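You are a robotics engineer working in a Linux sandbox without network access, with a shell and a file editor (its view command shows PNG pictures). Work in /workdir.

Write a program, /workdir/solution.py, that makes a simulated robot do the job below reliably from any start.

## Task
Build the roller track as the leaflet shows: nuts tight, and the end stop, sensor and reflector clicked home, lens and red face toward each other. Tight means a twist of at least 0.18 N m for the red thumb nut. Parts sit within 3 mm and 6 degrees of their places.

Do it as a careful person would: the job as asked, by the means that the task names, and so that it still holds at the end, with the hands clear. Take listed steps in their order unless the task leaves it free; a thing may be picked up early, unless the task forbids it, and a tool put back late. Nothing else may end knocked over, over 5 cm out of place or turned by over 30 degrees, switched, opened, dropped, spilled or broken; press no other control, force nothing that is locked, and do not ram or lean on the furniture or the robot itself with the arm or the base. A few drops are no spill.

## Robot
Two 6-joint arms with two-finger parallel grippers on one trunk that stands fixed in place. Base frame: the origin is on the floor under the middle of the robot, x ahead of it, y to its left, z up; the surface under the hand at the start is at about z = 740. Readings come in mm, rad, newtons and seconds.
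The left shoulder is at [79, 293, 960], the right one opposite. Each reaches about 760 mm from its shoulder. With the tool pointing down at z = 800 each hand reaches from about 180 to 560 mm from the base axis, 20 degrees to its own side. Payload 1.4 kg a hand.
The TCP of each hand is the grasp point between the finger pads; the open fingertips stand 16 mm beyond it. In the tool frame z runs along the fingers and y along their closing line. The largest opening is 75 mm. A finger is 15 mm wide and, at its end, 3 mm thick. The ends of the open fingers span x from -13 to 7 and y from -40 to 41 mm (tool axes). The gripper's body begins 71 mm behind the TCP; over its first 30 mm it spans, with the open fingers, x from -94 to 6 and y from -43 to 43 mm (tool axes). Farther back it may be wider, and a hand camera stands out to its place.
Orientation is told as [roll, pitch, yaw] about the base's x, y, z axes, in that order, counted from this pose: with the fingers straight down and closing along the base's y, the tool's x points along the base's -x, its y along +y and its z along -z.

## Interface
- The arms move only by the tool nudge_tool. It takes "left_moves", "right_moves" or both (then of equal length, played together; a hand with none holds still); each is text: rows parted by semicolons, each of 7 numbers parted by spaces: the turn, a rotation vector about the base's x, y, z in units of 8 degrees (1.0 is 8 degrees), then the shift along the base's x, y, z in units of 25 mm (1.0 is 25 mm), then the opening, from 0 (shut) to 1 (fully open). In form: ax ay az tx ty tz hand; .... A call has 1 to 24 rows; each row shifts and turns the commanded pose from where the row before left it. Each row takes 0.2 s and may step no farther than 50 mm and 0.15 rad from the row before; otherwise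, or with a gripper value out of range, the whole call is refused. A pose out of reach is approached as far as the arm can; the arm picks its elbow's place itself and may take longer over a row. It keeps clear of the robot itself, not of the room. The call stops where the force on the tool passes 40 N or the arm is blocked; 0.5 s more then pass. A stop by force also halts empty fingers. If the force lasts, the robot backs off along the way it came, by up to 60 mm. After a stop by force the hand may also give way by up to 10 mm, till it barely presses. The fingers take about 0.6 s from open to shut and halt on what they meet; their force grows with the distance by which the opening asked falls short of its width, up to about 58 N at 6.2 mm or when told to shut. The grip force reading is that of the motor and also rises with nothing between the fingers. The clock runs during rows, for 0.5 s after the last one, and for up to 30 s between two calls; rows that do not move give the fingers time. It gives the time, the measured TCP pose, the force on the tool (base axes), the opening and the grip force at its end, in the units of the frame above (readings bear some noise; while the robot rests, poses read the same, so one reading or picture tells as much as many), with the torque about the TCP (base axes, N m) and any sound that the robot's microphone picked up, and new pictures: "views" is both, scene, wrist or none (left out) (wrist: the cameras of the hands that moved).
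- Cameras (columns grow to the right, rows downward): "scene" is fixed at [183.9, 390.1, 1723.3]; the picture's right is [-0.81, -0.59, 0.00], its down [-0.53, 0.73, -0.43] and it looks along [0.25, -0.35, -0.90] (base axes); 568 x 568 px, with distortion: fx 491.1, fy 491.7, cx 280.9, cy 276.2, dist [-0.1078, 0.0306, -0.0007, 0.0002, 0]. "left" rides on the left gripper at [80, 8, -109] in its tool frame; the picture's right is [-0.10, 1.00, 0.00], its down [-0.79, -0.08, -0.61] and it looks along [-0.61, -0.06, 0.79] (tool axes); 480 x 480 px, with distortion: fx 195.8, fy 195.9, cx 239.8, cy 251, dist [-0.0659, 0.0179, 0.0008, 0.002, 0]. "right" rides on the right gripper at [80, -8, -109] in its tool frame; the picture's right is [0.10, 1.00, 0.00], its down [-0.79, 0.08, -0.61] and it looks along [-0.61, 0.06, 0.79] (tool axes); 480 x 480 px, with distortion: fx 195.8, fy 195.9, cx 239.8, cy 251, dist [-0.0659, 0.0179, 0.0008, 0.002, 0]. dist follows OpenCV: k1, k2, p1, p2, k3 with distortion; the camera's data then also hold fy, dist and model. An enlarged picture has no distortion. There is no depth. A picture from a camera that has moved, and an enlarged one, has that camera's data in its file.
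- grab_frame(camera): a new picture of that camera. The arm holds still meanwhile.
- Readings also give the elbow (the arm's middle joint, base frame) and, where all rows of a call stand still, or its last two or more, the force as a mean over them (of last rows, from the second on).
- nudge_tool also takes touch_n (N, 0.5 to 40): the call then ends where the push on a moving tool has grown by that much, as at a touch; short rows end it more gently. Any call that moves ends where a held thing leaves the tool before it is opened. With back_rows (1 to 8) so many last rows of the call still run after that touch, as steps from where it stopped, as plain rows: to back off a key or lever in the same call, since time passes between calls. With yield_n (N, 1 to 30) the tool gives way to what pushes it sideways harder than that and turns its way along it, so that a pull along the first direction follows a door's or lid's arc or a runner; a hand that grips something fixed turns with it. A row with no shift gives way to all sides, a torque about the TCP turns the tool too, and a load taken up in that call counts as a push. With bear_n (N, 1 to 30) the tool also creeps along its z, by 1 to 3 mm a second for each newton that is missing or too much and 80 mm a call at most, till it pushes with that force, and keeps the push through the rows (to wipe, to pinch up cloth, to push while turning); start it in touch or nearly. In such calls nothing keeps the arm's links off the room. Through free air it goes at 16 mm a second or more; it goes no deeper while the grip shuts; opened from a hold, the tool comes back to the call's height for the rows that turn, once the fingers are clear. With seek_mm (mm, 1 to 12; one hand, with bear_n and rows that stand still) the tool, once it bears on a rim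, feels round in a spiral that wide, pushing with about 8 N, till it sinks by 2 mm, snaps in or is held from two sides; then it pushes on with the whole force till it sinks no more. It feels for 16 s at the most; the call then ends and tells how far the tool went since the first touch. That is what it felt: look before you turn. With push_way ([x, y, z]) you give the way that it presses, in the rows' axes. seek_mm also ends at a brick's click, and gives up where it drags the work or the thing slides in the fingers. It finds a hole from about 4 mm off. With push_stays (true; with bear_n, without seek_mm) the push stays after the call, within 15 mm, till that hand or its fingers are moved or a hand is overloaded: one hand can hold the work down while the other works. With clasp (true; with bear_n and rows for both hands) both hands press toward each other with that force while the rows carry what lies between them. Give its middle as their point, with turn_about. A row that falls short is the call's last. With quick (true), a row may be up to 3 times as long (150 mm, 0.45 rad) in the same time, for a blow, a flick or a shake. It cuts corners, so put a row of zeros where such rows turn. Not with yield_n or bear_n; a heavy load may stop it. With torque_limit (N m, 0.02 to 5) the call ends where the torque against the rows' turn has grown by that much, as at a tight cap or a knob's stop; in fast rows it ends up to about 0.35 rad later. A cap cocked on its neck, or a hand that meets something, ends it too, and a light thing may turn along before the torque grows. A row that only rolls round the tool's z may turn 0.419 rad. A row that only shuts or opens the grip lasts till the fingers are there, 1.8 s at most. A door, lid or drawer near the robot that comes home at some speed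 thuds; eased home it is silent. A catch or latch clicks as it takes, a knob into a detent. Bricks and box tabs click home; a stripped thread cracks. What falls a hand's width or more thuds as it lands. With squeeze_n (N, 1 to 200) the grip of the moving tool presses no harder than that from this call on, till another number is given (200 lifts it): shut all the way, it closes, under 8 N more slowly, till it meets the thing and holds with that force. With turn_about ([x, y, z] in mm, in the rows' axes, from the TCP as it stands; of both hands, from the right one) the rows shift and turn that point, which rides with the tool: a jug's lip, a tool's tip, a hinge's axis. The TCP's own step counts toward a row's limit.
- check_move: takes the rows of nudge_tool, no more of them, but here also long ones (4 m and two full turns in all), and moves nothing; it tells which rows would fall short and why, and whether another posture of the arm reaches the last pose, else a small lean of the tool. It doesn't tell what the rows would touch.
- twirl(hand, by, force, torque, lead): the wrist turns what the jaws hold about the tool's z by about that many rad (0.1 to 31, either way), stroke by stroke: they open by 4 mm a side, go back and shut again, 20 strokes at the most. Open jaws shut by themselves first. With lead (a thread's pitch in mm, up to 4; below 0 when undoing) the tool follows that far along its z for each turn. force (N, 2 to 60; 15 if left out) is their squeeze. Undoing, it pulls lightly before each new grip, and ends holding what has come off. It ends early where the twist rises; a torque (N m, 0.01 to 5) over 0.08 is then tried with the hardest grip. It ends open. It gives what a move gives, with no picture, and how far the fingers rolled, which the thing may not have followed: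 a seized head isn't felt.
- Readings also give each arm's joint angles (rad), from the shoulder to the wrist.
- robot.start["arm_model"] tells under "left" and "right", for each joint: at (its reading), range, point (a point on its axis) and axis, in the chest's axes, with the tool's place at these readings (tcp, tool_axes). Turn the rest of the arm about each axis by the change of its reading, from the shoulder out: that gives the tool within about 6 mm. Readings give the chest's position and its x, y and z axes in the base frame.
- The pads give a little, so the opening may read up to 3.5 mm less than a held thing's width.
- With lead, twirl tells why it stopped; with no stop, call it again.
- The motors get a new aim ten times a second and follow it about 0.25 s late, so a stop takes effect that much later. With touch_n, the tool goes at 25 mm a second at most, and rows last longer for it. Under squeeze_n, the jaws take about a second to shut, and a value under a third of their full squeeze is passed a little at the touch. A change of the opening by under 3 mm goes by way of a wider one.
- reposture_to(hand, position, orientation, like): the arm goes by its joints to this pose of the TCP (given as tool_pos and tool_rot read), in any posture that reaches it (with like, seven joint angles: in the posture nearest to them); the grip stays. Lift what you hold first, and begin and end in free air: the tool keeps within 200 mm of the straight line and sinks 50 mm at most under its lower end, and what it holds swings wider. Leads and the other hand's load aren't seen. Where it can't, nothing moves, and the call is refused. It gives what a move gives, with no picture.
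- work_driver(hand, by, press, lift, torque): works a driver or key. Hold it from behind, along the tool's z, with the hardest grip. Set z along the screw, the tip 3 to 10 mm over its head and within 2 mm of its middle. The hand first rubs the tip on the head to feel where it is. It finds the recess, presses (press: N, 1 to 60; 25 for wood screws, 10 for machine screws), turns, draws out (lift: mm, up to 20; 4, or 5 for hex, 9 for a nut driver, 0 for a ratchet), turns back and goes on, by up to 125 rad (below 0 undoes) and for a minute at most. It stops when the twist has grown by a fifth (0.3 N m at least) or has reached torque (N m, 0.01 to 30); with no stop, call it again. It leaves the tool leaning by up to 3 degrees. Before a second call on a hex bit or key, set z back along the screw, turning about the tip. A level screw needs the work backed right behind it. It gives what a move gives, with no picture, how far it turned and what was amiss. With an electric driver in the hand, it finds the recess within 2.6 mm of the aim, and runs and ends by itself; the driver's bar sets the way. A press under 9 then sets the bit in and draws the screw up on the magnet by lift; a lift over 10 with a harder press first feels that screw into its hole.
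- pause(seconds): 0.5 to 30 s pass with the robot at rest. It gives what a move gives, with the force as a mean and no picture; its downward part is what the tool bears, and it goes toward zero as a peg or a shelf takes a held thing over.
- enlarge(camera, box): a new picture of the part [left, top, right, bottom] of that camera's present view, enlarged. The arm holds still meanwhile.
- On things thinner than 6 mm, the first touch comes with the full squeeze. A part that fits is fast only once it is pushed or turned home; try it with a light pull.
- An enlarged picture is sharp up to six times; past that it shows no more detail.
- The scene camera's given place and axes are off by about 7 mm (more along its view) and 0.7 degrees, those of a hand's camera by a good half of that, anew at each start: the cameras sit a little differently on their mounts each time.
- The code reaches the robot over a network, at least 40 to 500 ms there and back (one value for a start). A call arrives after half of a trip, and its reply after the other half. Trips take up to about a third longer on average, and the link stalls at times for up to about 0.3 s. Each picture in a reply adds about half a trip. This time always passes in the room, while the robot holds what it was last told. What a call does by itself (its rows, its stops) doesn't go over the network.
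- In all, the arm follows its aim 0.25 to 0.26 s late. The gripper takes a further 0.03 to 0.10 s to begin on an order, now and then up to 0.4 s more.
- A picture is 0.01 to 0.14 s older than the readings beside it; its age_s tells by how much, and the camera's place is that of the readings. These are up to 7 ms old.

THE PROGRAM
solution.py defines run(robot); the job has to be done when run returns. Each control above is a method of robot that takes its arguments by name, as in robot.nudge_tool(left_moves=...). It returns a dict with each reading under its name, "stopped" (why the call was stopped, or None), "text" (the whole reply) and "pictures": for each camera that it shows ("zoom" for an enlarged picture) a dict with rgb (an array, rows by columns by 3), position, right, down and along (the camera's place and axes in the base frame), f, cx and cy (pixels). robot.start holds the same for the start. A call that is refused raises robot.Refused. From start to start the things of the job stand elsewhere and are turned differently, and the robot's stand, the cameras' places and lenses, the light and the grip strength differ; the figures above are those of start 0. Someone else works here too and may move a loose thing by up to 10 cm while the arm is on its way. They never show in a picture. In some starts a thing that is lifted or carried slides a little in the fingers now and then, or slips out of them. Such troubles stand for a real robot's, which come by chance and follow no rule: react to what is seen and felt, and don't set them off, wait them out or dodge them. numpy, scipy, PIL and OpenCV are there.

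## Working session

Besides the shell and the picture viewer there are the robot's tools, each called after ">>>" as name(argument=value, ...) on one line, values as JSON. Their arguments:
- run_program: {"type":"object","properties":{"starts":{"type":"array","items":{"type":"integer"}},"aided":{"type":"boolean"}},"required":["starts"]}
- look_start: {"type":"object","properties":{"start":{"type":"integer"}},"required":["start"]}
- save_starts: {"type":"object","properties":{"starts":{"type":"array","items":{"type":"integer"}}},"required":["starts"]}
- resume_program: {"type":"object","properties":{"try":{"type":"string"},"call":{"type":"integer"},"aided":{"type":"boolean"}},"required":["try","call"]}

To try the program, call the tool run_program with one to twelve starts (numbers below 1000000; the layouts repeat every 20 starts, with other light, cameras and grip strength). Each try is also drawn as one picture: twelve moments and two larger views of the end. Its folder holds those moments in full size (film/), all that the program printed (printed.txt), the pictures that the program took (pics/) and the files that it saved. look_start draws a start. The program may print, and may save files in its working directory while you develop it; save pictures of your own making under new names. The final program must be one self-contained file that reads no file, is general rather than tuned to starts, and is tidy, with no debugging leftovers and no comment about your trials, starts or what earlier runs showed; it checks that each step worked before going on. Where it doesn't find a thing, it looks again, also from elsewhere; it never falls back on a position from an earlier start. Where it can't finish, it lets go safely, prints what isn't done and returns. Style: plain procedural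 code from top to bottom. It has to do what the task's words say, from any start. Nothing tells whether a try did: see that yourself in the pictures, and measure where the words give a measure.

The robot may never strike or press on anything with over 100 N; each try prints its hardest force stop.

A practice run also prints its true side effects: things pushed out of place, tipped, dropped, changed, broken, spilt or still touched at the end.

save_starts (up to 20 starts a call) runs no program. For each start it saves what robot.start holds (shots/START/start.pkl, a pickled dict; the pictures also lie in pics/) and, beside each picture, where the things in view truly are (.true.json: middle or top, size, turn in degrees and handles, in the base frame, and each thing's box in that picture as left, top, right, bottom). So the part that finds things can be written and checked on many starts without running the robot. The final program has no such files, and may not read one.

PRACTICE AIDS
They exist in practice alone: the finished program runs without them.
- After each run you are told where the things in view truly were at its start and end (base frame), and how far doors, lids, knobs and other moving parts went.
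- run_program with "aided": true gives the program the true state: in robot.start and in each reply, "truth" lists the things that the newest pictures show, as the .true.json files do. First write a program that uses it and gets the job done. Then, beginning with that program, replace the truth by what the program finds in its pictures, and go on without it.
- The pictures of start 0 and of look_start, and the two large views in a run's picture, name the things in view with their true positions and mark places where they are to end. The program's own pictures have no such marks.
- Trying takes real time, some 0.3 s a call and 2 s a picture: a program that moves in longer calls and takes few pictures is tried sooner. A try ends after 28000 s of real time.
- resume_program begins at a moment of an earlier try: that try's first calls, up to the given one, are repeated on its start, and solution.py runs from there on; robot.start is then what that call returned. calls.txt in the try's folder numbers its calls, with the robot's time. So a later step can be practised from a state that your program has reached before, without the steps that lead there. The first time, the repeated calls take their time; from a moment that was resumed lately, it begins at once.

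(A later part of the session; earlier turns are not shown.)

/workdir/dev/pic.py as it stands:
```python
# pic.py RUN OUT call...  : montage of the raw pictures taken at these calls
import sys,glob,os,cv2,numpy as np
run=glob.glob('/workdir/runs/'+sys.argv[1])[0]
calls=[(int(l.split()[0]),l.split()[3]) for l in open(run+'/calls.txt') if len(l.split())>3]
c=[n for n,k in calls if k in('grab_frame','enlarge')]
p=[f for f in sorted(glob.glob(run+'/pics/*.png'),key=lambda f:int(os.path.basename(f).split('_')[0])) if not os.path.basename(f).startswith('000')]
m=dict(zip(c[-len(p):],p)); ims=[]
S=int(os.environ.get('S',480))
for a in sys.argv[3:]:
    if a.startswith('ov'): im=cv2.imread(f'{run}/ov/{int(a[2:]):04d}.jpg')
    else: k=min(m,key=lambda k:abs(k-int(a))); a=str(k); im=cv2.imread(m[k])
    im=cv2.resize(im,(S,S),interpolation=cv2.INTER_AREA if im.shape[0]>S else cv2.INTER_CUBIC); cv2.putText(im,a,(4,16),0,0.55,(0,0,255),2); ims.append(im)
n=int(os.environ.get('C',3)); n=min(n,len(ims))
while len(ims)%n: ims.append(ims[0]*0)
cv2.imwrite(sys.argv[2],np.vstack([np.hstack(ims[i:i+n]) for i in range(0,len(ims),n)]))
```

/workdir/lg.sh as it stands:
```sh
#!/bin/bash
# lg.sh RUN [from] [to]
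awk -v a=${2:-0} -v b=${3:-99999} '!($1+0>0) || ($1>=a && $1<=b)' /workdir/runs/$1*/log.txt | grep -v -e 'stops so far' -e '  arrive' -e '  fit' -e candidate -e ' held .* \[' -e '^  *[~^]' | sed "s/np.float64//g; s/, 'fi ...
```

View /workdir/tmp/a.png

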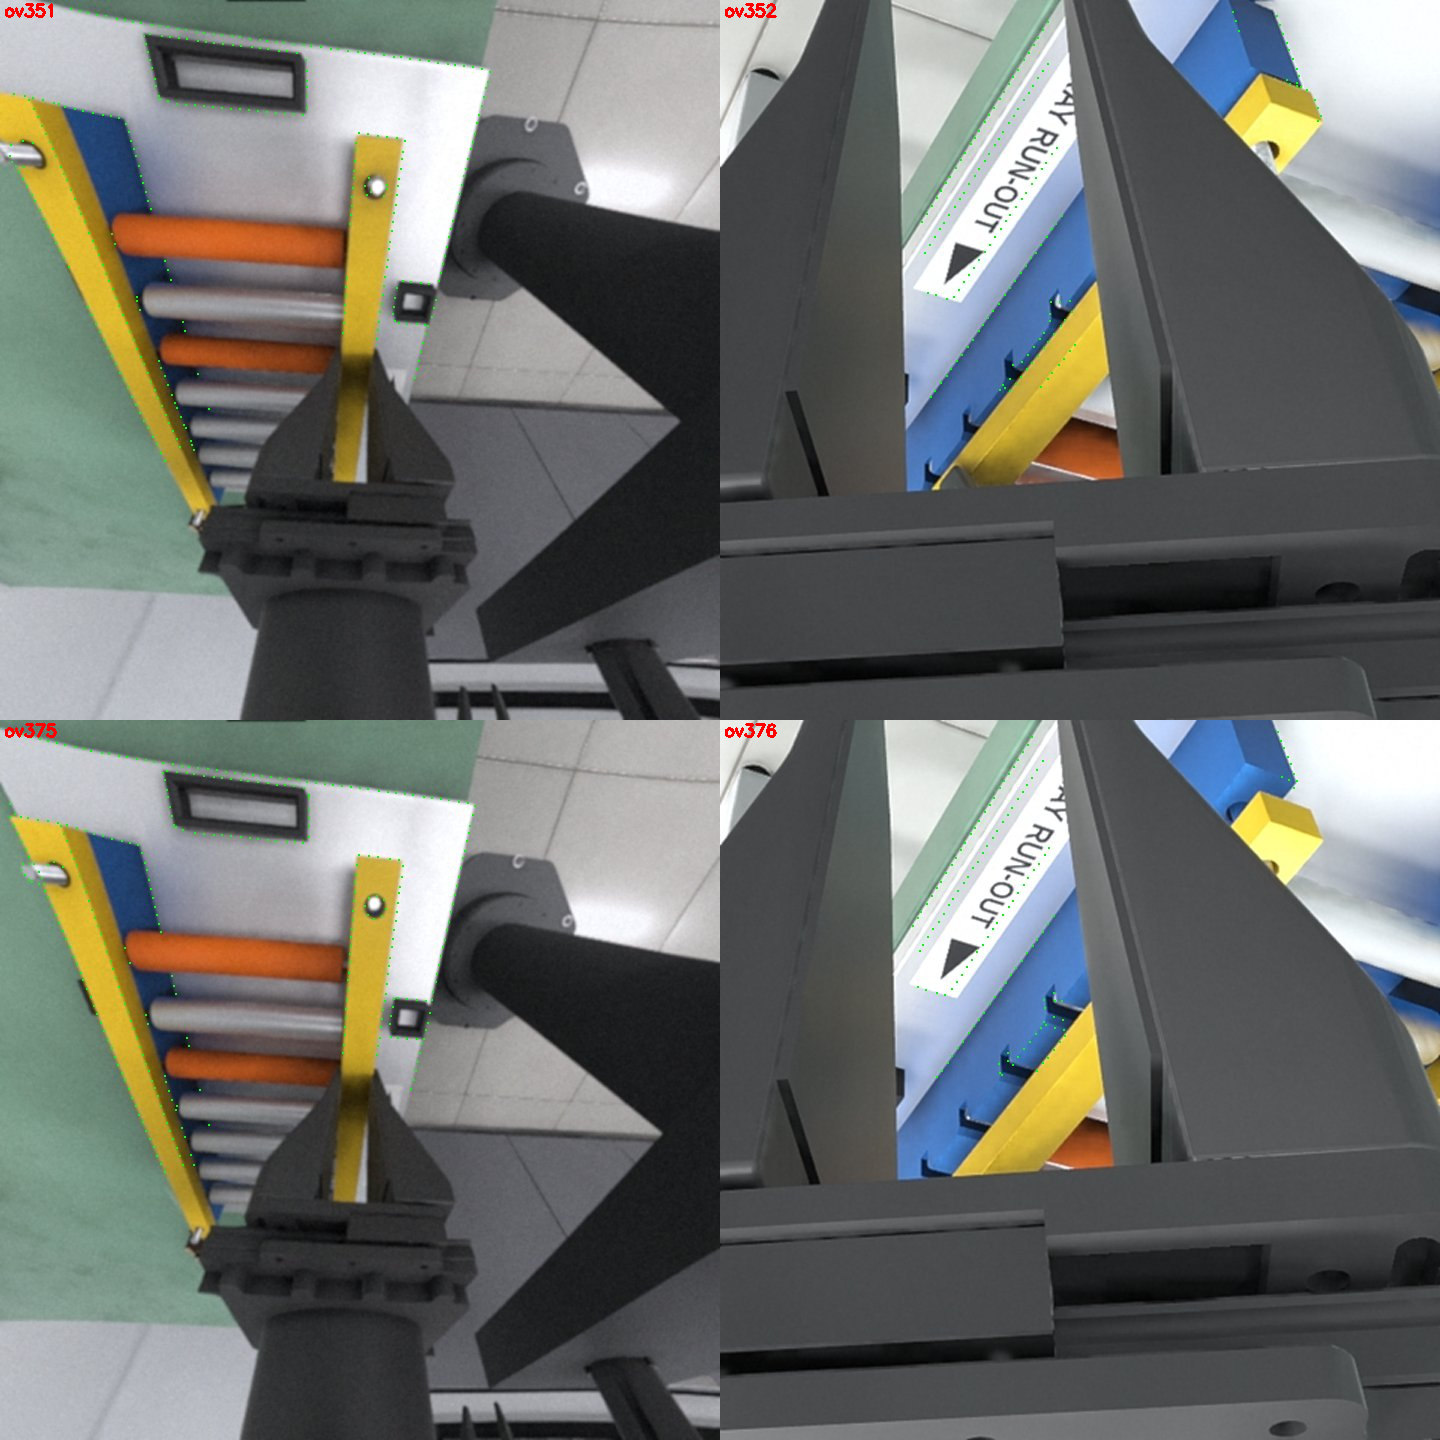

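```bash
cd /workdir && for s in 20 21 22 23 30 31 36; do echo == $s; grep -E ' (home|pressed) (rail|strip)|take .* (rail|strip)| arrive . push' runs/031_start$s/log.txt | awk '/arrive/{last=$0; next} /take/{print $1,$3,$4,$5,$6,$7,$8; next} {split(last,a,"F "); print $0, a[2]}' | cut -c1-150 | head -${N:-28}; done
```

```text
== 20
46 take left rail 1 {'pitch': 30,
  71  105.5 pressed rail 1 [[-0.88, -0.92, 43.4], [-0.87, -0.98, 45.0]] 0 [-11.    6.9  -1.3]
  75  110.4 home rail 1 3 [[0.21, -0.64, 0.15], [0.21, -0.74, 0.54]] [ 6.8 -4.   5.8]
79 take left rail 2 {'pitch': 40,
99 take left rail 2 {'pitch': 40,
120 take left rail 2 {'pitch': 10,
 140  209.4 pressed rail 2 [[-0.5, -0.42, 48.81], [-0.5, -0.33, 49.16]] 0 [ 3.8 -4.3 -1.4]
 144  214.4 home rail 2 3 [[-0.16, 0.04, -0.01], [-0.16, -0.23, 0.62]] [ 0.6 -0.6  3.4]
391 take right strip 1 {'pitch': 10,
 424  645.7 pressed strip 1 [[-0.54, -1.4, 13.49], [-0.54, -1.39, 14.1]] 0 [0.7 0.5 0.7]
 427  648.6 home strip 1 3 [[-0.96, -0.96, 1.05], [-0.96, -0.53, 1.88]] [0.7 0.2 2.1]
442 take right strip 2 {'pitch': 40,
 477  727.9 pressed strip 2 [[0.13, -2.75, 24.1], [0.13, -2.95, 23.67]] 0 [-0.7 -0.7  9.4]
 481  734.5 pressed strip 2 [[0.63, 0.49, 12.58], [0.6, 0.19, 16.51]] 5 [-3.4 -0.1  0.5]
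 484  737.5 home strip 2 3 [[-0.52, -0.01, 0.43], [-0.52, -0.7, -0.51]] [0.4 0.2 5.7]
== 21
83 take left rail 1 {'pitch': 20,
 107  161.9 pressed rail 1 [[0.62, -2.01, 57.26], [0.62, -1.51, 57.65]] 0 [-1.1  0.1  4.9]
 111  168.3 pressed rail 1 [[-0.66, 0.18, 47.25], [-0.65, -0.96, 47.06]] 5 [-5.8  0.5 -1.6]
 115  175.1 home rail 1 3 [[-1.18, -0.56, 0.32], [-1.18, -0.7, 0.6]] [ 1.8 -1.7 -0.4]
119 take left rail 2 {'pitch': 40,
142 take left rail 2 {'pitch': 0,
160 take left rail 2 {'pitch': 0,
 202  297.6 pressed rail 2 [[-1.35, -0.67, 46.97], [-1.36, -1.2, 48.29]] 0 [-1.6 -0.4  1.8]
 233  338.4 pressed rail 2 [[-0.88, -1.06, 48.59], [-0.93, -2.55, 53.01]] 0 [-3.1  4.5  8.4]
 237  342.9 home rail 2 3 [[-0.65, 0.56, 0.65], [-0.65, 0.26, -0.66]] [-5.6 -0.6 10.8]
242 take left rail 2 {'pitch': 0,
 289  405.7 pressed rail 2 [[-1.62, -3.73, 58.82], [-1.62, -3.02, 58.13]] 0 [-4.9  1.3  4.9]
 293  412.4 pressed rail 2 [[0.13, -0.29, 47.22], [0.13, -0.86, 46.78]] 5 [-5.4  4.3 -0.1]
 297  417.7 home rail 2 3 [[-1.75, -0.44, 2.79], [-1.76, 0.3, 1.2]] [-3.3 -0.8  5.1]
569 take right strip 1 {'pitch': 40,
586 take right strip 1 {'pitch': 30,
 619  882.6 pressed strip 1 [[0.01, 0.11, 24.32], [-0.01, -0.2, 21.47]] 0 [-6.1 -3.4 -1. ]
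 623  889.1 pressed strip 1 [[-0.94, -1.8, 15.11], [-0.94, -1.25, 16.84]] 5 [-6.1 -3.2 -0.4]
 626  892.2 home strip 1 3 [[0.13, -1.27, 1.27], [0.13, -1.2, 1.52]] [2.5 3.9 6.4]
672 take right strip 2 {'pitch': 10,
 699 1010.7 pressed strip 2 [[0.67, -1.28, 14.67], [0.67, -2.03, 15.08]] 0 [0.2 0.7 0.9]
 702 1013.5 home strip 2 3 [[0.52, -1.05, 13.31], [0.52, -1.82, 14.11]] [-2.6 -3.1  9.5]
 705 1016.3 home strip 2 6 [[-0.72, -1.18, 1.28], [-0.71, -0.79, 2.18]] [-1.4 -1.5  7.1]
== 22
67 take left rail 1 {'pitch': 30,
  99  134.6 pressed rail 1 [[-1.23, -1.31, 46.78], [-1.23, -1.2, 47.28]] 0 [ 1.4 -0.1  0.9]
 103  139.9 home rail 1 3 [[-0.95, 0.8, 0.23], [-0.75, -1.37, 9.94]] [-0.3  1.3  4.8]
 106  142.0 home rail 1 6 [[-0.18, 0.68, -0.22], [-0.18, -0.65, 0.57]] [ 4.8 -3.8  3.4]
110 take left rail 2 {'pitch': 30,
134 take left rail 2 {'pitch': 10,
 163  218.2 pressed rail 2 [[-1.66, -1.05, 46.63], [-1.66, -1.05, 47.22]] 0 [ 2.6 -3.3  2. ]
 167  224.7 home rail 2 3 [[-0.99, -0.5, 45.74], [-0.99, -0.68, 45.53]] [-2.6  1.2 19.3]
 170  228.9 home rail 2 6 [[-1.59, -0.64, -1.08], [-1.58, -0.68, 0.51]] [-1.3  0.8  7.1]
418 take right strip 1 {'pitch': 20,
 448  627.6 pressed strip 1 [[-0.68, 2.09, 23.35], [-0.7, 0.7, 20.4]] 0 [-1.3 -1.4  2.3]
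 452  633.4 pressed strip 1 [[-1.02, -0.62, 12.32], [-1.02, -0.88, 12.05]] 5 [-6.9 -1.4 -0.3]
 455  635.9 home strip 1 3 [[0.32, -0.32, 0.44], [0.32, -0.77, -0.74]] [-6.  -0.7  2.4]
537 take right strip 2 {'pitch': 20,
 563  804.6 pressed strip 2 [[0.52, -1.15, 16.74], [0.52, -0.89, 16.6]] 0 [0.3 0.5 1.3]
 566  807.4 home strip 2 3 [[-1.36, -1.05, 4.7], [-1.36, -0.99, 4.73]] [-3.1 -0.8 10.2]
 569  809.5 home strip 2 6 [[-0.42, -1.39, 2.3], [-0.41, -0.81, 0.81]] [0.  1.9 3.1]
== 23
67 take left rail 1 {'pitch': 30,
86 take left rail 1 {'pitch': 30,
107 take left rail 1 {'pitch': 30,
 136  202.9 pressed rail 1 [[-1.46, -1.15, 49.37], [-1.47, -1.01, 46.91]] 0 [-2.8 -0.1 -0.4]
 140  207.9 home rail 1 3 [[0.86, -1.08, 2.17], [0.86, -1.21, 1.43]] [-1.3  0.9  2.6]
144 take left rail 2 {'pitch': 55,
168 take left rail 2 {'pitch': 0,
 194  293.3 pressed rail 2 [[1.08, -1.34, 49.34], [1.08, -1.28, 49.73]] 0 [ 0.  -0.5 -0.1]
 198  300.4 home rail 2 3 [[1.48, -0.47, 44.87], [1.48, -0.56, 45.13]] [-2.5 -1.7 25.6]
 201  305.1 home rail 2 6 [[0.86, -0.77, 44.64], [0.86, -0.64, 45.15]] [-2.  -1.2 30.1]
 204  309.6 home rail 2 9 [[-1.32, -0.47, 0.82], [-1.33, 0.57, 0.36]] [ 0.4 -1.8 10.4]
467 take right strip 1 {'pitch': 20,
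 501  765.4 pressed strip 1 [[-2.01, -3.16, 22.85], [-2.03, -2.27, 19.87]] 0 [0.  0.2 3.6]
 505  772.8 pressed strip 1 [[-6.48, -3.34, 25.91], [-6.5, -1.94, 22.71]] 5 [-4.  -1.7  1.8]
 511  789.0 pressed strip 1 [[1.18, -2.27, 16.79], [1.13, -0.32, 12.1]] 8 [-6.5 -4.4 -1.5]
 514  791.9 home strip 1 3 [[0.83, 0.5, 4.91], [0.83, 1.12, 4.99]] [-0.8 -1.3  2.8]
 517  794.3 home strip 1 6 [[0.16, -1.18, 1.92], [0.16, -0.17, 3.42]] [1.4 0.6 7.4]
541 take right strip 2 {'pitch': 10,
 574  883.4 pressed strip 2 [[0.64, -1.35, 18.73], [0.59, -1.74, 24.0]] 0 [-2.8 -2.   5.3]
 578  890.1 pressed strip 2 [[-0.85, -0.15, 14.34], [-0.89, -0.58, 18.45]] 5 [1.4 2.2 0.6]
 581  893.4 home strip 2 3 [[-0.17, -1.23, 5.77], [-0.24, -0.65, 11.69]] [ 1.7  2.9 11.1]
 584  896.0 home strip 2 6 [[-2.0, -0.37, 1.29], [-2.01, -0.43, 3.69]] [-0.2  0.9  8.7]
 587  898.2 home strip 2 9 [[-1.65, -0.31, 1.86], [-1.65, -0.26, 2.02]] [-0.8 -0.1 10.1]
== 30
46 take left rail 2 {'pitch': 20,
70 take left rail 2 {'pitch': 30,
  89  160.3 pressed rail 2 [[-0.56, -0.59, 45.94], [-0.56, -0.9, 46.26]] 0 [-1.9  0.   1.1]
  93  166.2 home rail 2 3 [[-1.56, -1.53, 0.9], [-1.56, -0.45, -0.07]] [0.  2.2 5.6]
97 take left rail 1 {'pitch': 35,
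122 take left rail 1 {'pitch': 10,
 150  271.6 pressed rail 1 [[-1.69, -0.99, 47.99], [-1.7, -1.08, 46.84]] 0 [-2.2  1.6  0.5]
 154  280.0 home rail 1 3 [[-1.31, -0.99, 46.51], [-1.31, -0.63, 46.18]] [-1.9 -0.2 26.3]
 157  285.4 home rail 1 6 [[-1.1, -0.96, 0.92], [-1.1, -0.6, -0.09]] [-2.2  0.4  8.5]
386 take right strip 1 {'pitch': 20,
 428  781.3 pressed strip 1 [[-1.44, 1.5, 22.67], [-1.44, 2.38, 21.45]] 0 [-1.  -0.5  2.1]
 432  789.6 pressed strip 1 [[-1.68, -0.18, 22.09], [-1.69, 1.47, 21.5]] 5 [-4.5 -2.1  1.5]
 437  804.0 pressed strip 1 [[-4.19, 7.8, 21.99], [-4.23, 8.65, 17.49]] 8 [11.8  3.6  0.9]
 447  817.4 pressed strip 1 [[-2.3, 0.95, 22.07], [-2.3, 0.14, 21.54]] 0 [-8.6 -4.5  2.6]
 451  825.6 pressed strip 1 [[-1.97, -1.03, 22.52], [-1.97, -0.07, 21.54]] 5 [-6.5 -3.   1.2]
 456  839.5 pressed strip 1 [[-2.31, 5.05, 23.17], [-2.32, 5.12, 21.56]] 8 [6.7 1.9 1.9]
 470  856.7 pressed strip 1 [[-1.15, 0.47, 23.32], [-1.15, 0.59, 23.0]] 0 [-3.2 -1.   4. ]
 474  865.1 pressed strip 1 [[-3.49, -0.59, 22.53], [-3.49, 0.82, 22.25]] 5 [-6.3 -2.1  2.6]
 479  879.4 pressed strip 1 [[2.05, 8.87, 11.79], [2.05, 8.21, 11.42]] 8 [10.   4.  -1.1]
 482  883.6 home strip 1 3 [[0.44, 9.41, 12.09], [0.43, 8.76, 9.5]] [6.4 0.9 4.4]
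 485  887.7 home strip 1 6 [[0.27, 9.38, 11.63], [0.26, 8.7, 9.3]] [-3.6 -2.7  9. ]
 488  891.8 home strip 1 9 [[0.27, 9.57, 11.59], [0.26, 8.74, 9.53]] [ 1.6 -0.8 12.2]
 509  923.5 pressed strip 1 [[-0.23, 1.56, 22.95], [-0.23, 0.95, 21.77]] 0 [6.1 1.6 5.8]
 513  931.5 pressed strip 1 [[-2.94, -0.83, 22.74], [-2.95, -0.0, 21.91]] 5 [-5.6 -1.4  3.3]
 518  945.5 pressed strip 1 [[0.32, -2.58, 14.73], [0.31, -1.62, 12.71]] 8 [-1.6 -0.5 -1.1]
 521  949.6 home strip 1 3 [[-1.21, -1.94, 2.54], [-1.21, -0.94, 3.0]] [3.3 1.1 6.2]
540 take right strip 2 {'pitch': 10,
550 take right strip 2 {'pitch': 10,
== 31
71 take left rail 1 {'pitch': 30,
92 take left rail 1 {'pitch': 30,
 114  172.3 pressed rail 1 [[-0.77, -1.2, 46.08], [-0.77, -1.13, 47.09]] 0 [ 0.1 -0.3  1.4]
 118  176.6 home rail 1 3 [[0.31, -0.46, 1.1], [0.35, 0.01, 5.45]] [ 4.5 -2.6  1.1]
 121  178.1 home rail 1 6 [[0.6, -0.66, 1.23], [0.6, -0.27, 1.01]] [ 4.9 -3.4  4.3]
125 take left rail 2 {'pitch': 60,
150 take left rail 2 {'pitch': 20,
 180  261.2 pressed rail 2 [[-1.48, 0.32, 57.95], [-1.48, -0.0, 57.91]] 0 [-0.4  2.1  6.2]
 184  267.5 pressed rail 2 [[-0.96, -1.01, 48.88], [-0.96, -1.1, 48.95]] 5 [-4.2  2.2 -0.8]
 188  272.1 home rail 2 3 [[-1.83, 0.4, 4.73], [-1.83, -0.37, 5.33]] [0.  0.2 5.4]
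 191  274.3 home rail 2 6 [[-3.31, 1.05, 3.37], [-3.31, -0.06, 3.61]] [-0.9  1.4 11.2]
 194  276.5 home rail 2 9 [[3.97, 0.9, 4.49], [3.98, -0.48, 5.85]] [-3.1  2.9 11.2]
 210  297.6 pressed rail 2 [[-0.99, -0.23, 47.49], [-0.98, -0.98, 48.3]] 0 [-0.5  0.5 -0.3]
 214  302.0 home rail 2 3 [[5.15, 0.06, 2.2], [5.17, -0.84, -0.21]] [-0.2 -0.5  4.2]
587 take right strip 1 {'pitch': 30,
 615  857.0 pressed strip 1 [[-1.65, -2.6, 14.19], [-1.66, -2.2, 15.72]] 0 [-2.5  0.3  0.7]
 618  859.6 home strip 1 3 [[-1.15, -1.65, 1.78], [-1.15, -1.52, 2.31]] [2.8 2.4 7.1]
632 take right strip 2 {'pitch': 0,
 657  913.5 pressed strip 2 [[0.35, 0.07, 15.12], [0.35, 0.82, 15.43]] 0 [ 0.7 -0.9  1.5]
 660  916.1 home strip 2 3 [[0.71, -0.09, 10.72], [0.72, 0.24, 8.01]] [-0.4  0.5  9.3]
 663  918.4 home strip 2 6 [[-0.5, 1.08, 5.52], [-0.49, 1.61, 5.0]] [0.2 0.6 9.5]
 666  920.6 home strip 2 9 [[-0.45, 1.15, 5.88], [-0.45, 1.67, 5.09]] [ 1.9  2.5 13. ]
 680  937.8 pressed strip 2 [[0.91, -0.46, 14.08], [0.91, 0.03, 12.29]] 0 [-0.8 -1.1  0.7]
 683  940.4 home strip 2 3 [[0.66, -0.24, 11.85], [0.7, 0.02, 7.52]] [ 3.7  2.6 10.1]
 686  942.7 home strip 2 6 [[-0.41, 0.34, 3.91], [-0.41, 0.65, 3.67]] [0.6 3.2 8.9]
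 689  944.5 home strip 2 9 [[-2.22, 0.26, 5.71], [-2.21, 0.63, 4.19]] [-0.4  0.8 12.2]
 704  962.6 pressed strip 2 [[-0.93, -0.36, 17.15], [-0.92, -0.32, 18.41]] 0 [-2.2 -1.3  1.9]
 707  965.5 home strip 2 3 [[-1.11, 0.03, 14.34], [-1.1, 0.16, 16.97]] [ 2.3  0.7 11.4]
== 36
46 take left rail 1 {'pitch': 10,
  80  107.1 pressed rail 1 [[-0.51, -2.97, 56.33], [-0.52, -3.97, 55.39]] 0 [ 1.5 -1.9  4.9]
  84  113.4 pressed rail 1 [[-0.83, -1.76, 45.66], [-0.83, -1.59, 46.34]] 5 [-5.   1.6 -0.9]
  88  119.9 home rail 1 3 [[-0.22, -1.99, 41.6], [-0.22, -2.07, 41.32]] [-3.4  1.5 19.8]
  91  123.8 home rail 1 6 [[-0.76, -0.21, 1.24], [-0.76, -0.51, 2.0]] [-0.6 -1.4  5.6]
95 take left rail 2 {'pitch': 30,
119 take left rail 2 {'pitch': 0,
 139  197.9 pressed rail 2 [[-0.78, -2.24, 59.34], [-0.78, -2.36, 58.64]] 0 [-2.   0.8  7.4]
 143  204.5 pressed rail 2 [[-1.01, -1.23, 48.68], [-1.01, -1.22, 48.85]] 5 [-1.1 -0.1 -1.3]
 147  211.6 home rail 2 3 [[-0.72, -0.56, 45.9], [-0.73, 0.05, 44.79]] [-4.  -0.7 28.1]
 150  215.9 home rail 2 6 [[-0.64, -0.32, 45.26], [-0.64, 0.06, 45.1]] [-2.3  0.2 29.6]
 153  220.2 home rail 2 9 [[-0.74, -0.09, 44.73], [-0.74, 0.21, 44.29]] [-4.2  0.1 32.7]
 174  244.8 pressed rail 2 [[0.01, -1.19, 47.95], [0.01, -1.09, 49.07]] 0 [-0.8  1.3  2.7]
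 178  249.5 home rail 2 3 [[-0.78, -0.72, 0.36], [-0.79, -0.27, -0.25]] [ 0.4 -2.4  6.3]
461 take right strip 1 {'pitch': 30,
 483  699.0 pressed strip 1 [[-1.07, -0.02, 14.44], [-1.07, -0.32, 13.19]] 0 [-2.4 -1.3  0.3]
 486  701.8 home strip 1 3 [[-3.1, -1.4, -0.78], [-3.07, -1.66, 3.15]] [-1.9 -0.6  4.2]
532 take right strip 2 {'pitch': 20,
 559  812.4 pressed strip 2 [[0.93, 0.18, 14.51], [0.94, 0.59, 13.85]] 0 [-2.9 -1.6  0.5]
 562  815.1 home strip 2 3 [[0.85, 0.06, 1.64], [0.85, 0.18, 1.5]] [0.3 0.2 6.4]
```

```bash
cd /workdir && W=200 ./lg.sh 031_start22 | grep -E 'TROUBLE|STEP|GIVEUP'; W=200 ./lg.sh 031_start22 690 770 | grep -v turned; W=200 ./lg.sh 031_start30 | grep -E 'TROUBLE|STEP|GIVEUP';  W=200 ./lg.sh 031_start30 925 1025
```

```text
 110  147.0 STEP rail 1 took 55
 174  233.6 STEP rail 2 took 87
 207  277.8 STEP steel 2 took 44
 241  326.8 STEP steel 4 took 49
 279  379.6 STEP steel 3 took 53
 313  429.1 STEP steel 5 took 50
 349  479.9 STEP steel 1 took 51
 388  533.0 STEP orange 1 took 53
 418  580.4 STEP orange 2 took 47
 459  641.0 STEP strip 1 took 61
 527  753.1 TROUBLE the strip 2 had moved
 573  814.5 STEP strip 2 took 174
 698 1033.7 STEP nut 3 took 219
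 747 1103.6 TROUBLE the nut 2 has not stayed in its place
 779 1214.3 TROUBLE the nut 2 had moved
 797 1292.5 TROUBLE the nut 2 had moved
 885 1666.6 TROUBLE the nut 2 had moved
 938 1889.2 TROUBLE the nut 2 had moved
 961 1981.0 TROUBLE the nut 2 had moved
 961 1981.0 GIVEUP nut 2 the nut 2 had moved
 995 2023.4 STEP stop took 36
1023 2062.9 STEP sensor took 40
1061 2114.5 STEP reflector took 52
 698 1033.7 TIGHT nut 3 [[0.09, 0.25, -0.44]]
 698 1033.7 CHECKPOINT nut 3 fitted resume at 697
 698 1033.7 STEP nut 3 took 219
 698 1033.7 take right nut 2 {pitch: 0, width: 25.4, opening: 37.4, loose: 37.4} [389.78, -544.81, 736.46] 0.0
 705 1049.0 miss nut 2 [0.18, 0.06, -0.32, 0.0, -0.0, 0.0]
 706 1050.2 width nut 2 23.8
 711 1058.5 lookout left [378.88, 357.97, 910.41] [0.0, 388.5, 206.57]
 713 1063.6 CHECKPOINT nut 2 held resume at 712
 719 1068.2 line nut 2 16.0 [[2.26, -1.51, -3.14]]
 724 1071.8 line nut 2 16.0 [[0.24, -0.16, -2.44]]
 727 1074.1 pressed nut 2 [[-2.29, 2.78, 9.88]] 0
 728 1079.0 rubbed nut 2 [[-5.78, 1.32, 11.45]] 5
 731 1080.6 pressed nut 2 [[-2.82, 3.86, 10.04]] 5
 733 1091.0 rubbed nut 2 [[5.24, 12.92, 9.42]] 8
 736 1093.2 pressed nut 2 [[-0.96, 10.35, 5.91]] 8
 741 1098.5 FITTED nut 2 False [[0.0, 0.0, 0.0]]
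 744 1100.7 FITTED nut 2 False [[0.0, 0.0, 0.0]]
 747 1103.6 TROUBLE the nut 2 has not stayed in its place
 747 1103.6 drag left nut 2 [448.82, 59.74, 736.69] [-0.85, 0.53, 0.0] 40 7.999999999999981 0.0
 758 1132.9 touch nut 2 [-1.14, -1.69, 10.11, -0.01, 0.01, -0.0] [-2.8, 1.5, 10.6]
 762 1138.3 dragged nut 2 28.920281963322168 [430.75, 72.43, 736.73] 0.0012882212652652564
 762 1138.3 drag left nut 2 [430.75, 72.43, 736.73] [-0.85, 0.52, 0.0] 20 7.999999999999981 0.0
 768 1174.7 touch nut 2 [-1.64, -1.43, 8.1, -0.01, 0.01, -0.0] [0.4, 0.8, 10.0]
  97  174.1 STEP rail 2 took 95
 161  292.5 STEP rail 1 took 118
 196  353.8 STEP steel 4 took 61
 229  414.4 STEP steel 2 took 61
 264  477.4 STEP steel 3 took 63
 297  536.9 STEP steel 5 took 60
 325  590.7 STEP steel 1 took 54
 356  649.3 STEP orange 1 took 59
 386  708.8 STEP orange 2 took 60
 488  891.8 TROUBLE the strip 1 does not go home
 525  956.9 STEP strip 1 took 248
 548 1004.9 TROUBLE the strip 2 had moved
 582 1064.9 STEP strip 2 took 108
 703 1316.4 STEP nut 1 took 252
 831 1561.8 STEP nut 2 took 245
 956 1821.3 STEP nut 3 took 260
 974 1857.4 TROUBLE the nut 4 had moved
1103 2113.0 TROUBLE the nut 4 does not come within reach
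1239 2375.7 TROUBLE the nut 4 does not come within reach
1374 2645.4 TROUBLE the nut 4 does not come within reach
1508 2906.6 TROUBLE the nut 4 does not come within reach
1644 3170.3 TROUBLE the nut 4 does not come within reach
1644 3170.3 GIVEUP nut 4 the nut 4 does not come within reach
 926 1762.9 turned nut 3 1575.0 0.05 2.5555048345557907 24.0 [-1.26, 1.14, -1.57, 0.0, -0.0, 0.01]
 931 1775.2 turned nut 3 1800.0 0.12 1.9820740873442446 24.4 [-0.34, 2.11, 0.25, 0.01, -0.0, 0.02]
 936 1786.3 turned nut 3 1908.0 0.09 1.3445188614290373 23.8 [-0.62, 0.4, 1.56, 0.0, -0.0, 0.01]
 937 1788.0 turned nut 3 1936.0 0.04 1.3445188614290373 23.8 [-1.15, 0.83, 1.23, 0.0, -0.0, 0.01]
 938 1789.7 turned nut 3 1964.0 0.1 1.3445188614290373 23.8 [-1.04, 1.08, 1.06, 0.0, -0.01, 0.02]
 939 1791.5 turned nut 3 1992.0 -0.01 1.3445188614290373 23.8 [-0.28, 1.68, 0.9, 0.01, -0.0, 0.01]
 940 1793.2 turned nut 3 2020.0 0.09 1.3445188614290373 23.8 [-0.43, 1.38, 0.84, 0.01, -0.0, 0.01]
 941 1794.7 turned nut 3 2025.0 0.05 1.3445188614290373 23.8 [-0.52, 1.3, 0.85, 0.01, -0.0, 0.01]
 946 1805.4 turned nut 3 2053.0 0.07 0.8927138985702641 24.4 [0.74, -0.47, 0.32, -0.0, -0.0, 0.01]
 947 1807.2 turned nut 3 2081.0 0.04 0.8927138985702641 24.4 [0.59, 0.16, 0.78, 0.0, -0.0, 0.0]
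 948 1809.0 turned nut 3 2109.0 0.07 0.8927138985702641 24.4 [-0.0, 0.37, 0.69, -0.0, 0.0, 0.01]
 949 1810.8 turned nut 3 2137.0 0.03 0.8927138985702641 24.2 [-0.39, 0.41, 0.8, 0.0, -0.0, 0.01]
 950 1812.5 turned nut 3 2165.0 0.12 0.8927138985702641 24.2 [-0.7, 0.81, 0.27, 0.0, -0.0, 0.01]
 951 1814.3 turned nut 3 2193.0 0.41 0.8927138985702641 24.4 [-0.47, 1.08, 0.2, 0.0, 0.0, 0.04]
 952 1815.9 turned nut 3 2205.0 0.44 0.8927138985702641 24.2 [-0.3, 1.22, 0.41, 0.01, 0.0, 0.05]
 956 1821.3 TIGHT nut 3 [[0.11, -0.42, -0.03]]
 956 1821.3 CHECKPOINT nut 3 fitted resume at 955
 956 1821.3 STEP nut 3 took 260
 956 1821.3 drag right nut 4 [793.4, -316.59, 739.44] [-1.0, 0.02, 0.0] 60 65.0 0.43
 963 1837.3 touch nut 4 [-0.66, -0.99, 0.14, -0.0, -0.0, 0.0] [-7.9, 0.9, 4.6]
 967 1844.3 dragged nut 4 67.22683359530066 [780.31, -312.23, 739.49] -0.0580714485388802
 967 1844.3 drag right nut 4 [780.31, -312.23, 739.49] [-1.0, 0.02, 0.0] 80 59.00000000000001 0.28
 974 1857.4 TROUBLE the nut 4 had moved
 976 1861.8 drag right nut 4 [793.53, -317.45, 739.5] [-1.0, 0.02, 0.0] 60 65.0 0.43
 981 1871.5 touch nut 4 [-0.81, -0.35, -0.2, -0.0, 0.0, -0.0] [3.4, -0.9, 1.8]
 985 1878.8 dragged nut 4 66.70708514284622 [757.8, -311.55, 739.71] 0.029584249436623494
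 985 1878.8 drag right nut 4 [757.8, -311.55, 739.71] [-1.0, 0.02, 0.0] 80 50.0 0.21
 991 1893.1 touch nut 4 [1.71, -1.27, 4.9, -0.0, -0.01, -0.0] [-7.4, 0.4, 5.1]
 998 1904.2 dragged nut 4 91.03886264465584 [764.1, -314.37, 739.69] -0.0013245832377584436
 998 1904.2 drag right nut 4 [764.1, -314.37, 739.69] [-1.0, 0.02, 0.0] 60 52.99999999999999 0.19
1003 1916.0 touch nut 4 [-3.02, 0.78, -6.16, -0.0, 0.01, 0.0] [-6.1, 0.8, 4.5]
1007 1923.1 dragged nut 4 69.57222650508096 [760.03, -311.54, 739.72] -0.022641735538544375
1007 1923.1 drag right nut 4 [760.03, -311.54, 739.72] [-1.0, 0.02, 0.0] 60 52.99999999999999 0.11
1012 1935.1 touch nut 4 [-2.99, 0.83, -6.89, -0.0, 0.02, 0.0] [-7.7, 0.2, 4.6]
1016 1942.3 dragged nut 4 70.14723065722048 [761.99, -311.03, 739.73] -0.04875421741472868
1016 1942.3 drag right nut 4 [761.99, -311.03, 739.73] [-1.0, 0.02, 0.0] 60 52.99999999999999 0.15
1022 1955.6 touch nut 4 [-3.28, 0.48, -7.28, 0.0, 0.03, 0.0] [-8.7, -0.6, 3.4]
```

```bash
cd /workdir && S=400 C=4 python dev/pic.py 031_start30 tmp/a.png 958 961 967 970 980 985 990 1002 && S=400 C=4 python dev/pic.py 031_start22 tmp/b.png 723 724 726 727 730 731 735 736 && python -c "
import cv2,numpy as np
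cv2.imwrite('tmp/a.png',np.vstack([cv2.imread('tmp/a.png'),cv2.imread('tmp/b.png')]))"; grep -E '^ *(71[0-9]|72[0-7]) ' runs/031_start22/log.txt | grep -v -e 'n 0 ' | cut -c1-150
```

```text
 710 1058.5   arrive r free move [ -7. 599.  69.] off [ 0.32 -1.59 -1.52] dq [-4  2  3 -2 -5 -8] F [0.  0.9 1. ]
 711 1058.5   fit plate ov333 share 0.99 sup 0.69 n 123 surprise 3.0 slack 0
 711 1058.5   fit rail 1 ov333 share 0.93 sup 0.92 n 14 surprise 0.1 slack 0
 711 1058.5   fit rail 2 ov333 share 0.97 sup 0.68 n 67 surprise 0.5 slack 0
 711 1058.5   fit strip 1 ov333 share 0.90 sup 0.82 n 10 surprise 0.6 slack 0
 711 1058.5   fit strip 2 ov333 share 0.92 sup 0.49 n 60 surprise 0.7 slack 0
 711 1058.5   fit nut 2 ov333 share 0.95 sup 0.80 n 20 surprise 0.1 slack 0
 711 1058.5 held nut 2 [ 0.1   0.16 19.39] [-179.9    0.2 -120. ]
 711 1058.5 lookout left [378.88, 357.97, 910.41] [0.0, 388.5, 206.57]
 712 1063.6   arrive l free move [ 78. -97. -55.] off [ 0.81  1.08 -5.72] dq [  1  33 -17  10   7   9] F [-0.7  1.2  1. ]
 713 1063.6   fit plate ov334 share 1.00 sup 0.90 n 15 surprise 0.8 slack 0
 713 1063.6 CHECKPOINT nut 2 held resume at 712
 714 1065.2   arrive r free move [  2.   2. -13.] off [1.53 1.03 1.27] dq [ -1  12 -27  17  -1  -3] F [-0.5 -1.3  0.9]
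 715 1066.2   arrive r free move [-1. -1.  0.] off [-3.59 -3.43 -1.8 ] dq [ 0  0  8 12  1  6] F [-0.2 -0.5  0. ]
 716 1067.2   arrive r free move [ 4.  3. -0.] off [-1.59 -1.09 -0.3 ] dq [1 0 2 6 0 1] F [-2.2 -2.3  0.2]
 717 1068.2   arrive r free move [ 1.  1. -0.] off [-1.63 -1.52 -1.74] dq [ 0  5 -1  8  0  0] F [-3.9 -4.3 -1.3]
 718 1068.2   fit plate ov335 share 0.99 sup 0.67 n 124 surprise 1.1 slack 0
 718 1068.2   fit rail 1 ov335 share 1.00 sup 1.00 n 16 surprise 0.2 slack 0
 718 1068.2   fit rail 2 ov335 share 1.00 sup 1.00 n 56 surprise 0.2 slack 0
 718 1068.2   fit strip 2 ov335 share 0.93 sup 0.86 n 44 surprise 0.8 slack 0
 718 1068.2   fit nut 2 ov335 share 0.94 sup 0.86 n 18 surprise 0.1 slack 0
 718 1068.2 held nut 2 [ 0.17  0.18 19.33] [-179.9    0.2 -120. ]
 719 1068.2   fit plate ov336 share 1.00 sup 0.13 n 30 surprise 0.9 slack 0
 719 1068.2   fit rail 2 ov336 share 1.00 sup 1.00 n 30 surprise 0.7 slack 0
 719 1068.2 line nut 2 16.0 [[2.26, -1.51, -3.14]]
 720 1069.8   arrive r free move [1. 2. 3.] off [-0.68 -0.01 -2.81] dq [ 0  6  0 -2 -2 -4] F [1.9 1.2 0. ]
 721 1070.8   arrive r free move [0. 0. 3.] off [-0.76 -0.27 -2.47] dq [ 0  6  0  1 -2  2] F [ 1.2  1.7 -1.7]
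 722 1071.8   arrive r free move [ 1. -0.  2.] off [-0.1  -0.29 -1.87] dq [ 0  5 -2 -1  2 -7] F [-1.7 -1.1 -1.8]
 723 1071.8   fit plate ov337 share 0.98 sup 0.68 n 126 surprise 0.8 slack 0
 723 1071.8   fit rail 1 ov337 share 0.93 sup 0.82 n 14 surprise 0.2 slack 0
 723 1071.8   fit rail 2 ov337 share 1.00 sup 1.00 n 60 surprise 0.4 slack 0
 723 1071.8   fit strip 2 ov337 share 0.88 sup 0.70 n 57 surprise 1.0 slack 0
 723 1071.8   fit nut 2 ov337 share 1.00 sup 0.83 n 17 surprise 0.0 slack 0
 723 1071.8 held nut 2 [ 0.19  0.19 19.29] [-179.8    0.1 -120. ]
 724 1071.8   fit plate ov338 share 1.00 sup 0.14 n 30 surprise 1.0 slack 0
 724 1071.8   fit rail 2 ov338 share 1.00 sup 1.00 n 31 surprise 0.2 slack 0
 724 1071.8 line nut 2 16.0 [[0.24, -0.16, -2.44]]
 725 1074.1   arrive r push move [-0.  0. -8.] off [3.52 2.26 4.37] dq [ -4   4 -24  10  -6   0] F [4.5 5.2 1.1]
 726 1074.1   fit plate ov339 share 0.98 sup 0.62 n 128 surprise 1.8 slack 0
 726 1074.1   fit rail 1 ov339 share 0.92 sup 0.82 n 13 surprise 0.0 slack 0
 726 1074.1   fit rail 2 ov339 share 0.95 sup 0.84 n 62 surprise 0.3 slack 0
 726 1074.1   fit strip 2 ov339 share 0.89 sup 0.74 n 56 surprise 1.0 slack 0
 726 1074.1   fit nut 2 ov339 share 1.00 sup 0.86 n 19 surprise 0.0 slack 0
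 726 1074.1 held nut 2 [ 0.21  0.18 19.26] [-179.8    0.1 -120. ]
 727 1074.1   fit plate ov340 share 1.00 sup 0.67 n 87 surprise 2.4 slack 0
 727 1074.1   fit rail 2 ov340 share 1.00 sup 1.00 n 30 surprise 0.7 slack 0
 727 1074.1 pressed nut 2 [[-2.29, 2.78, 9.88]] 0
```

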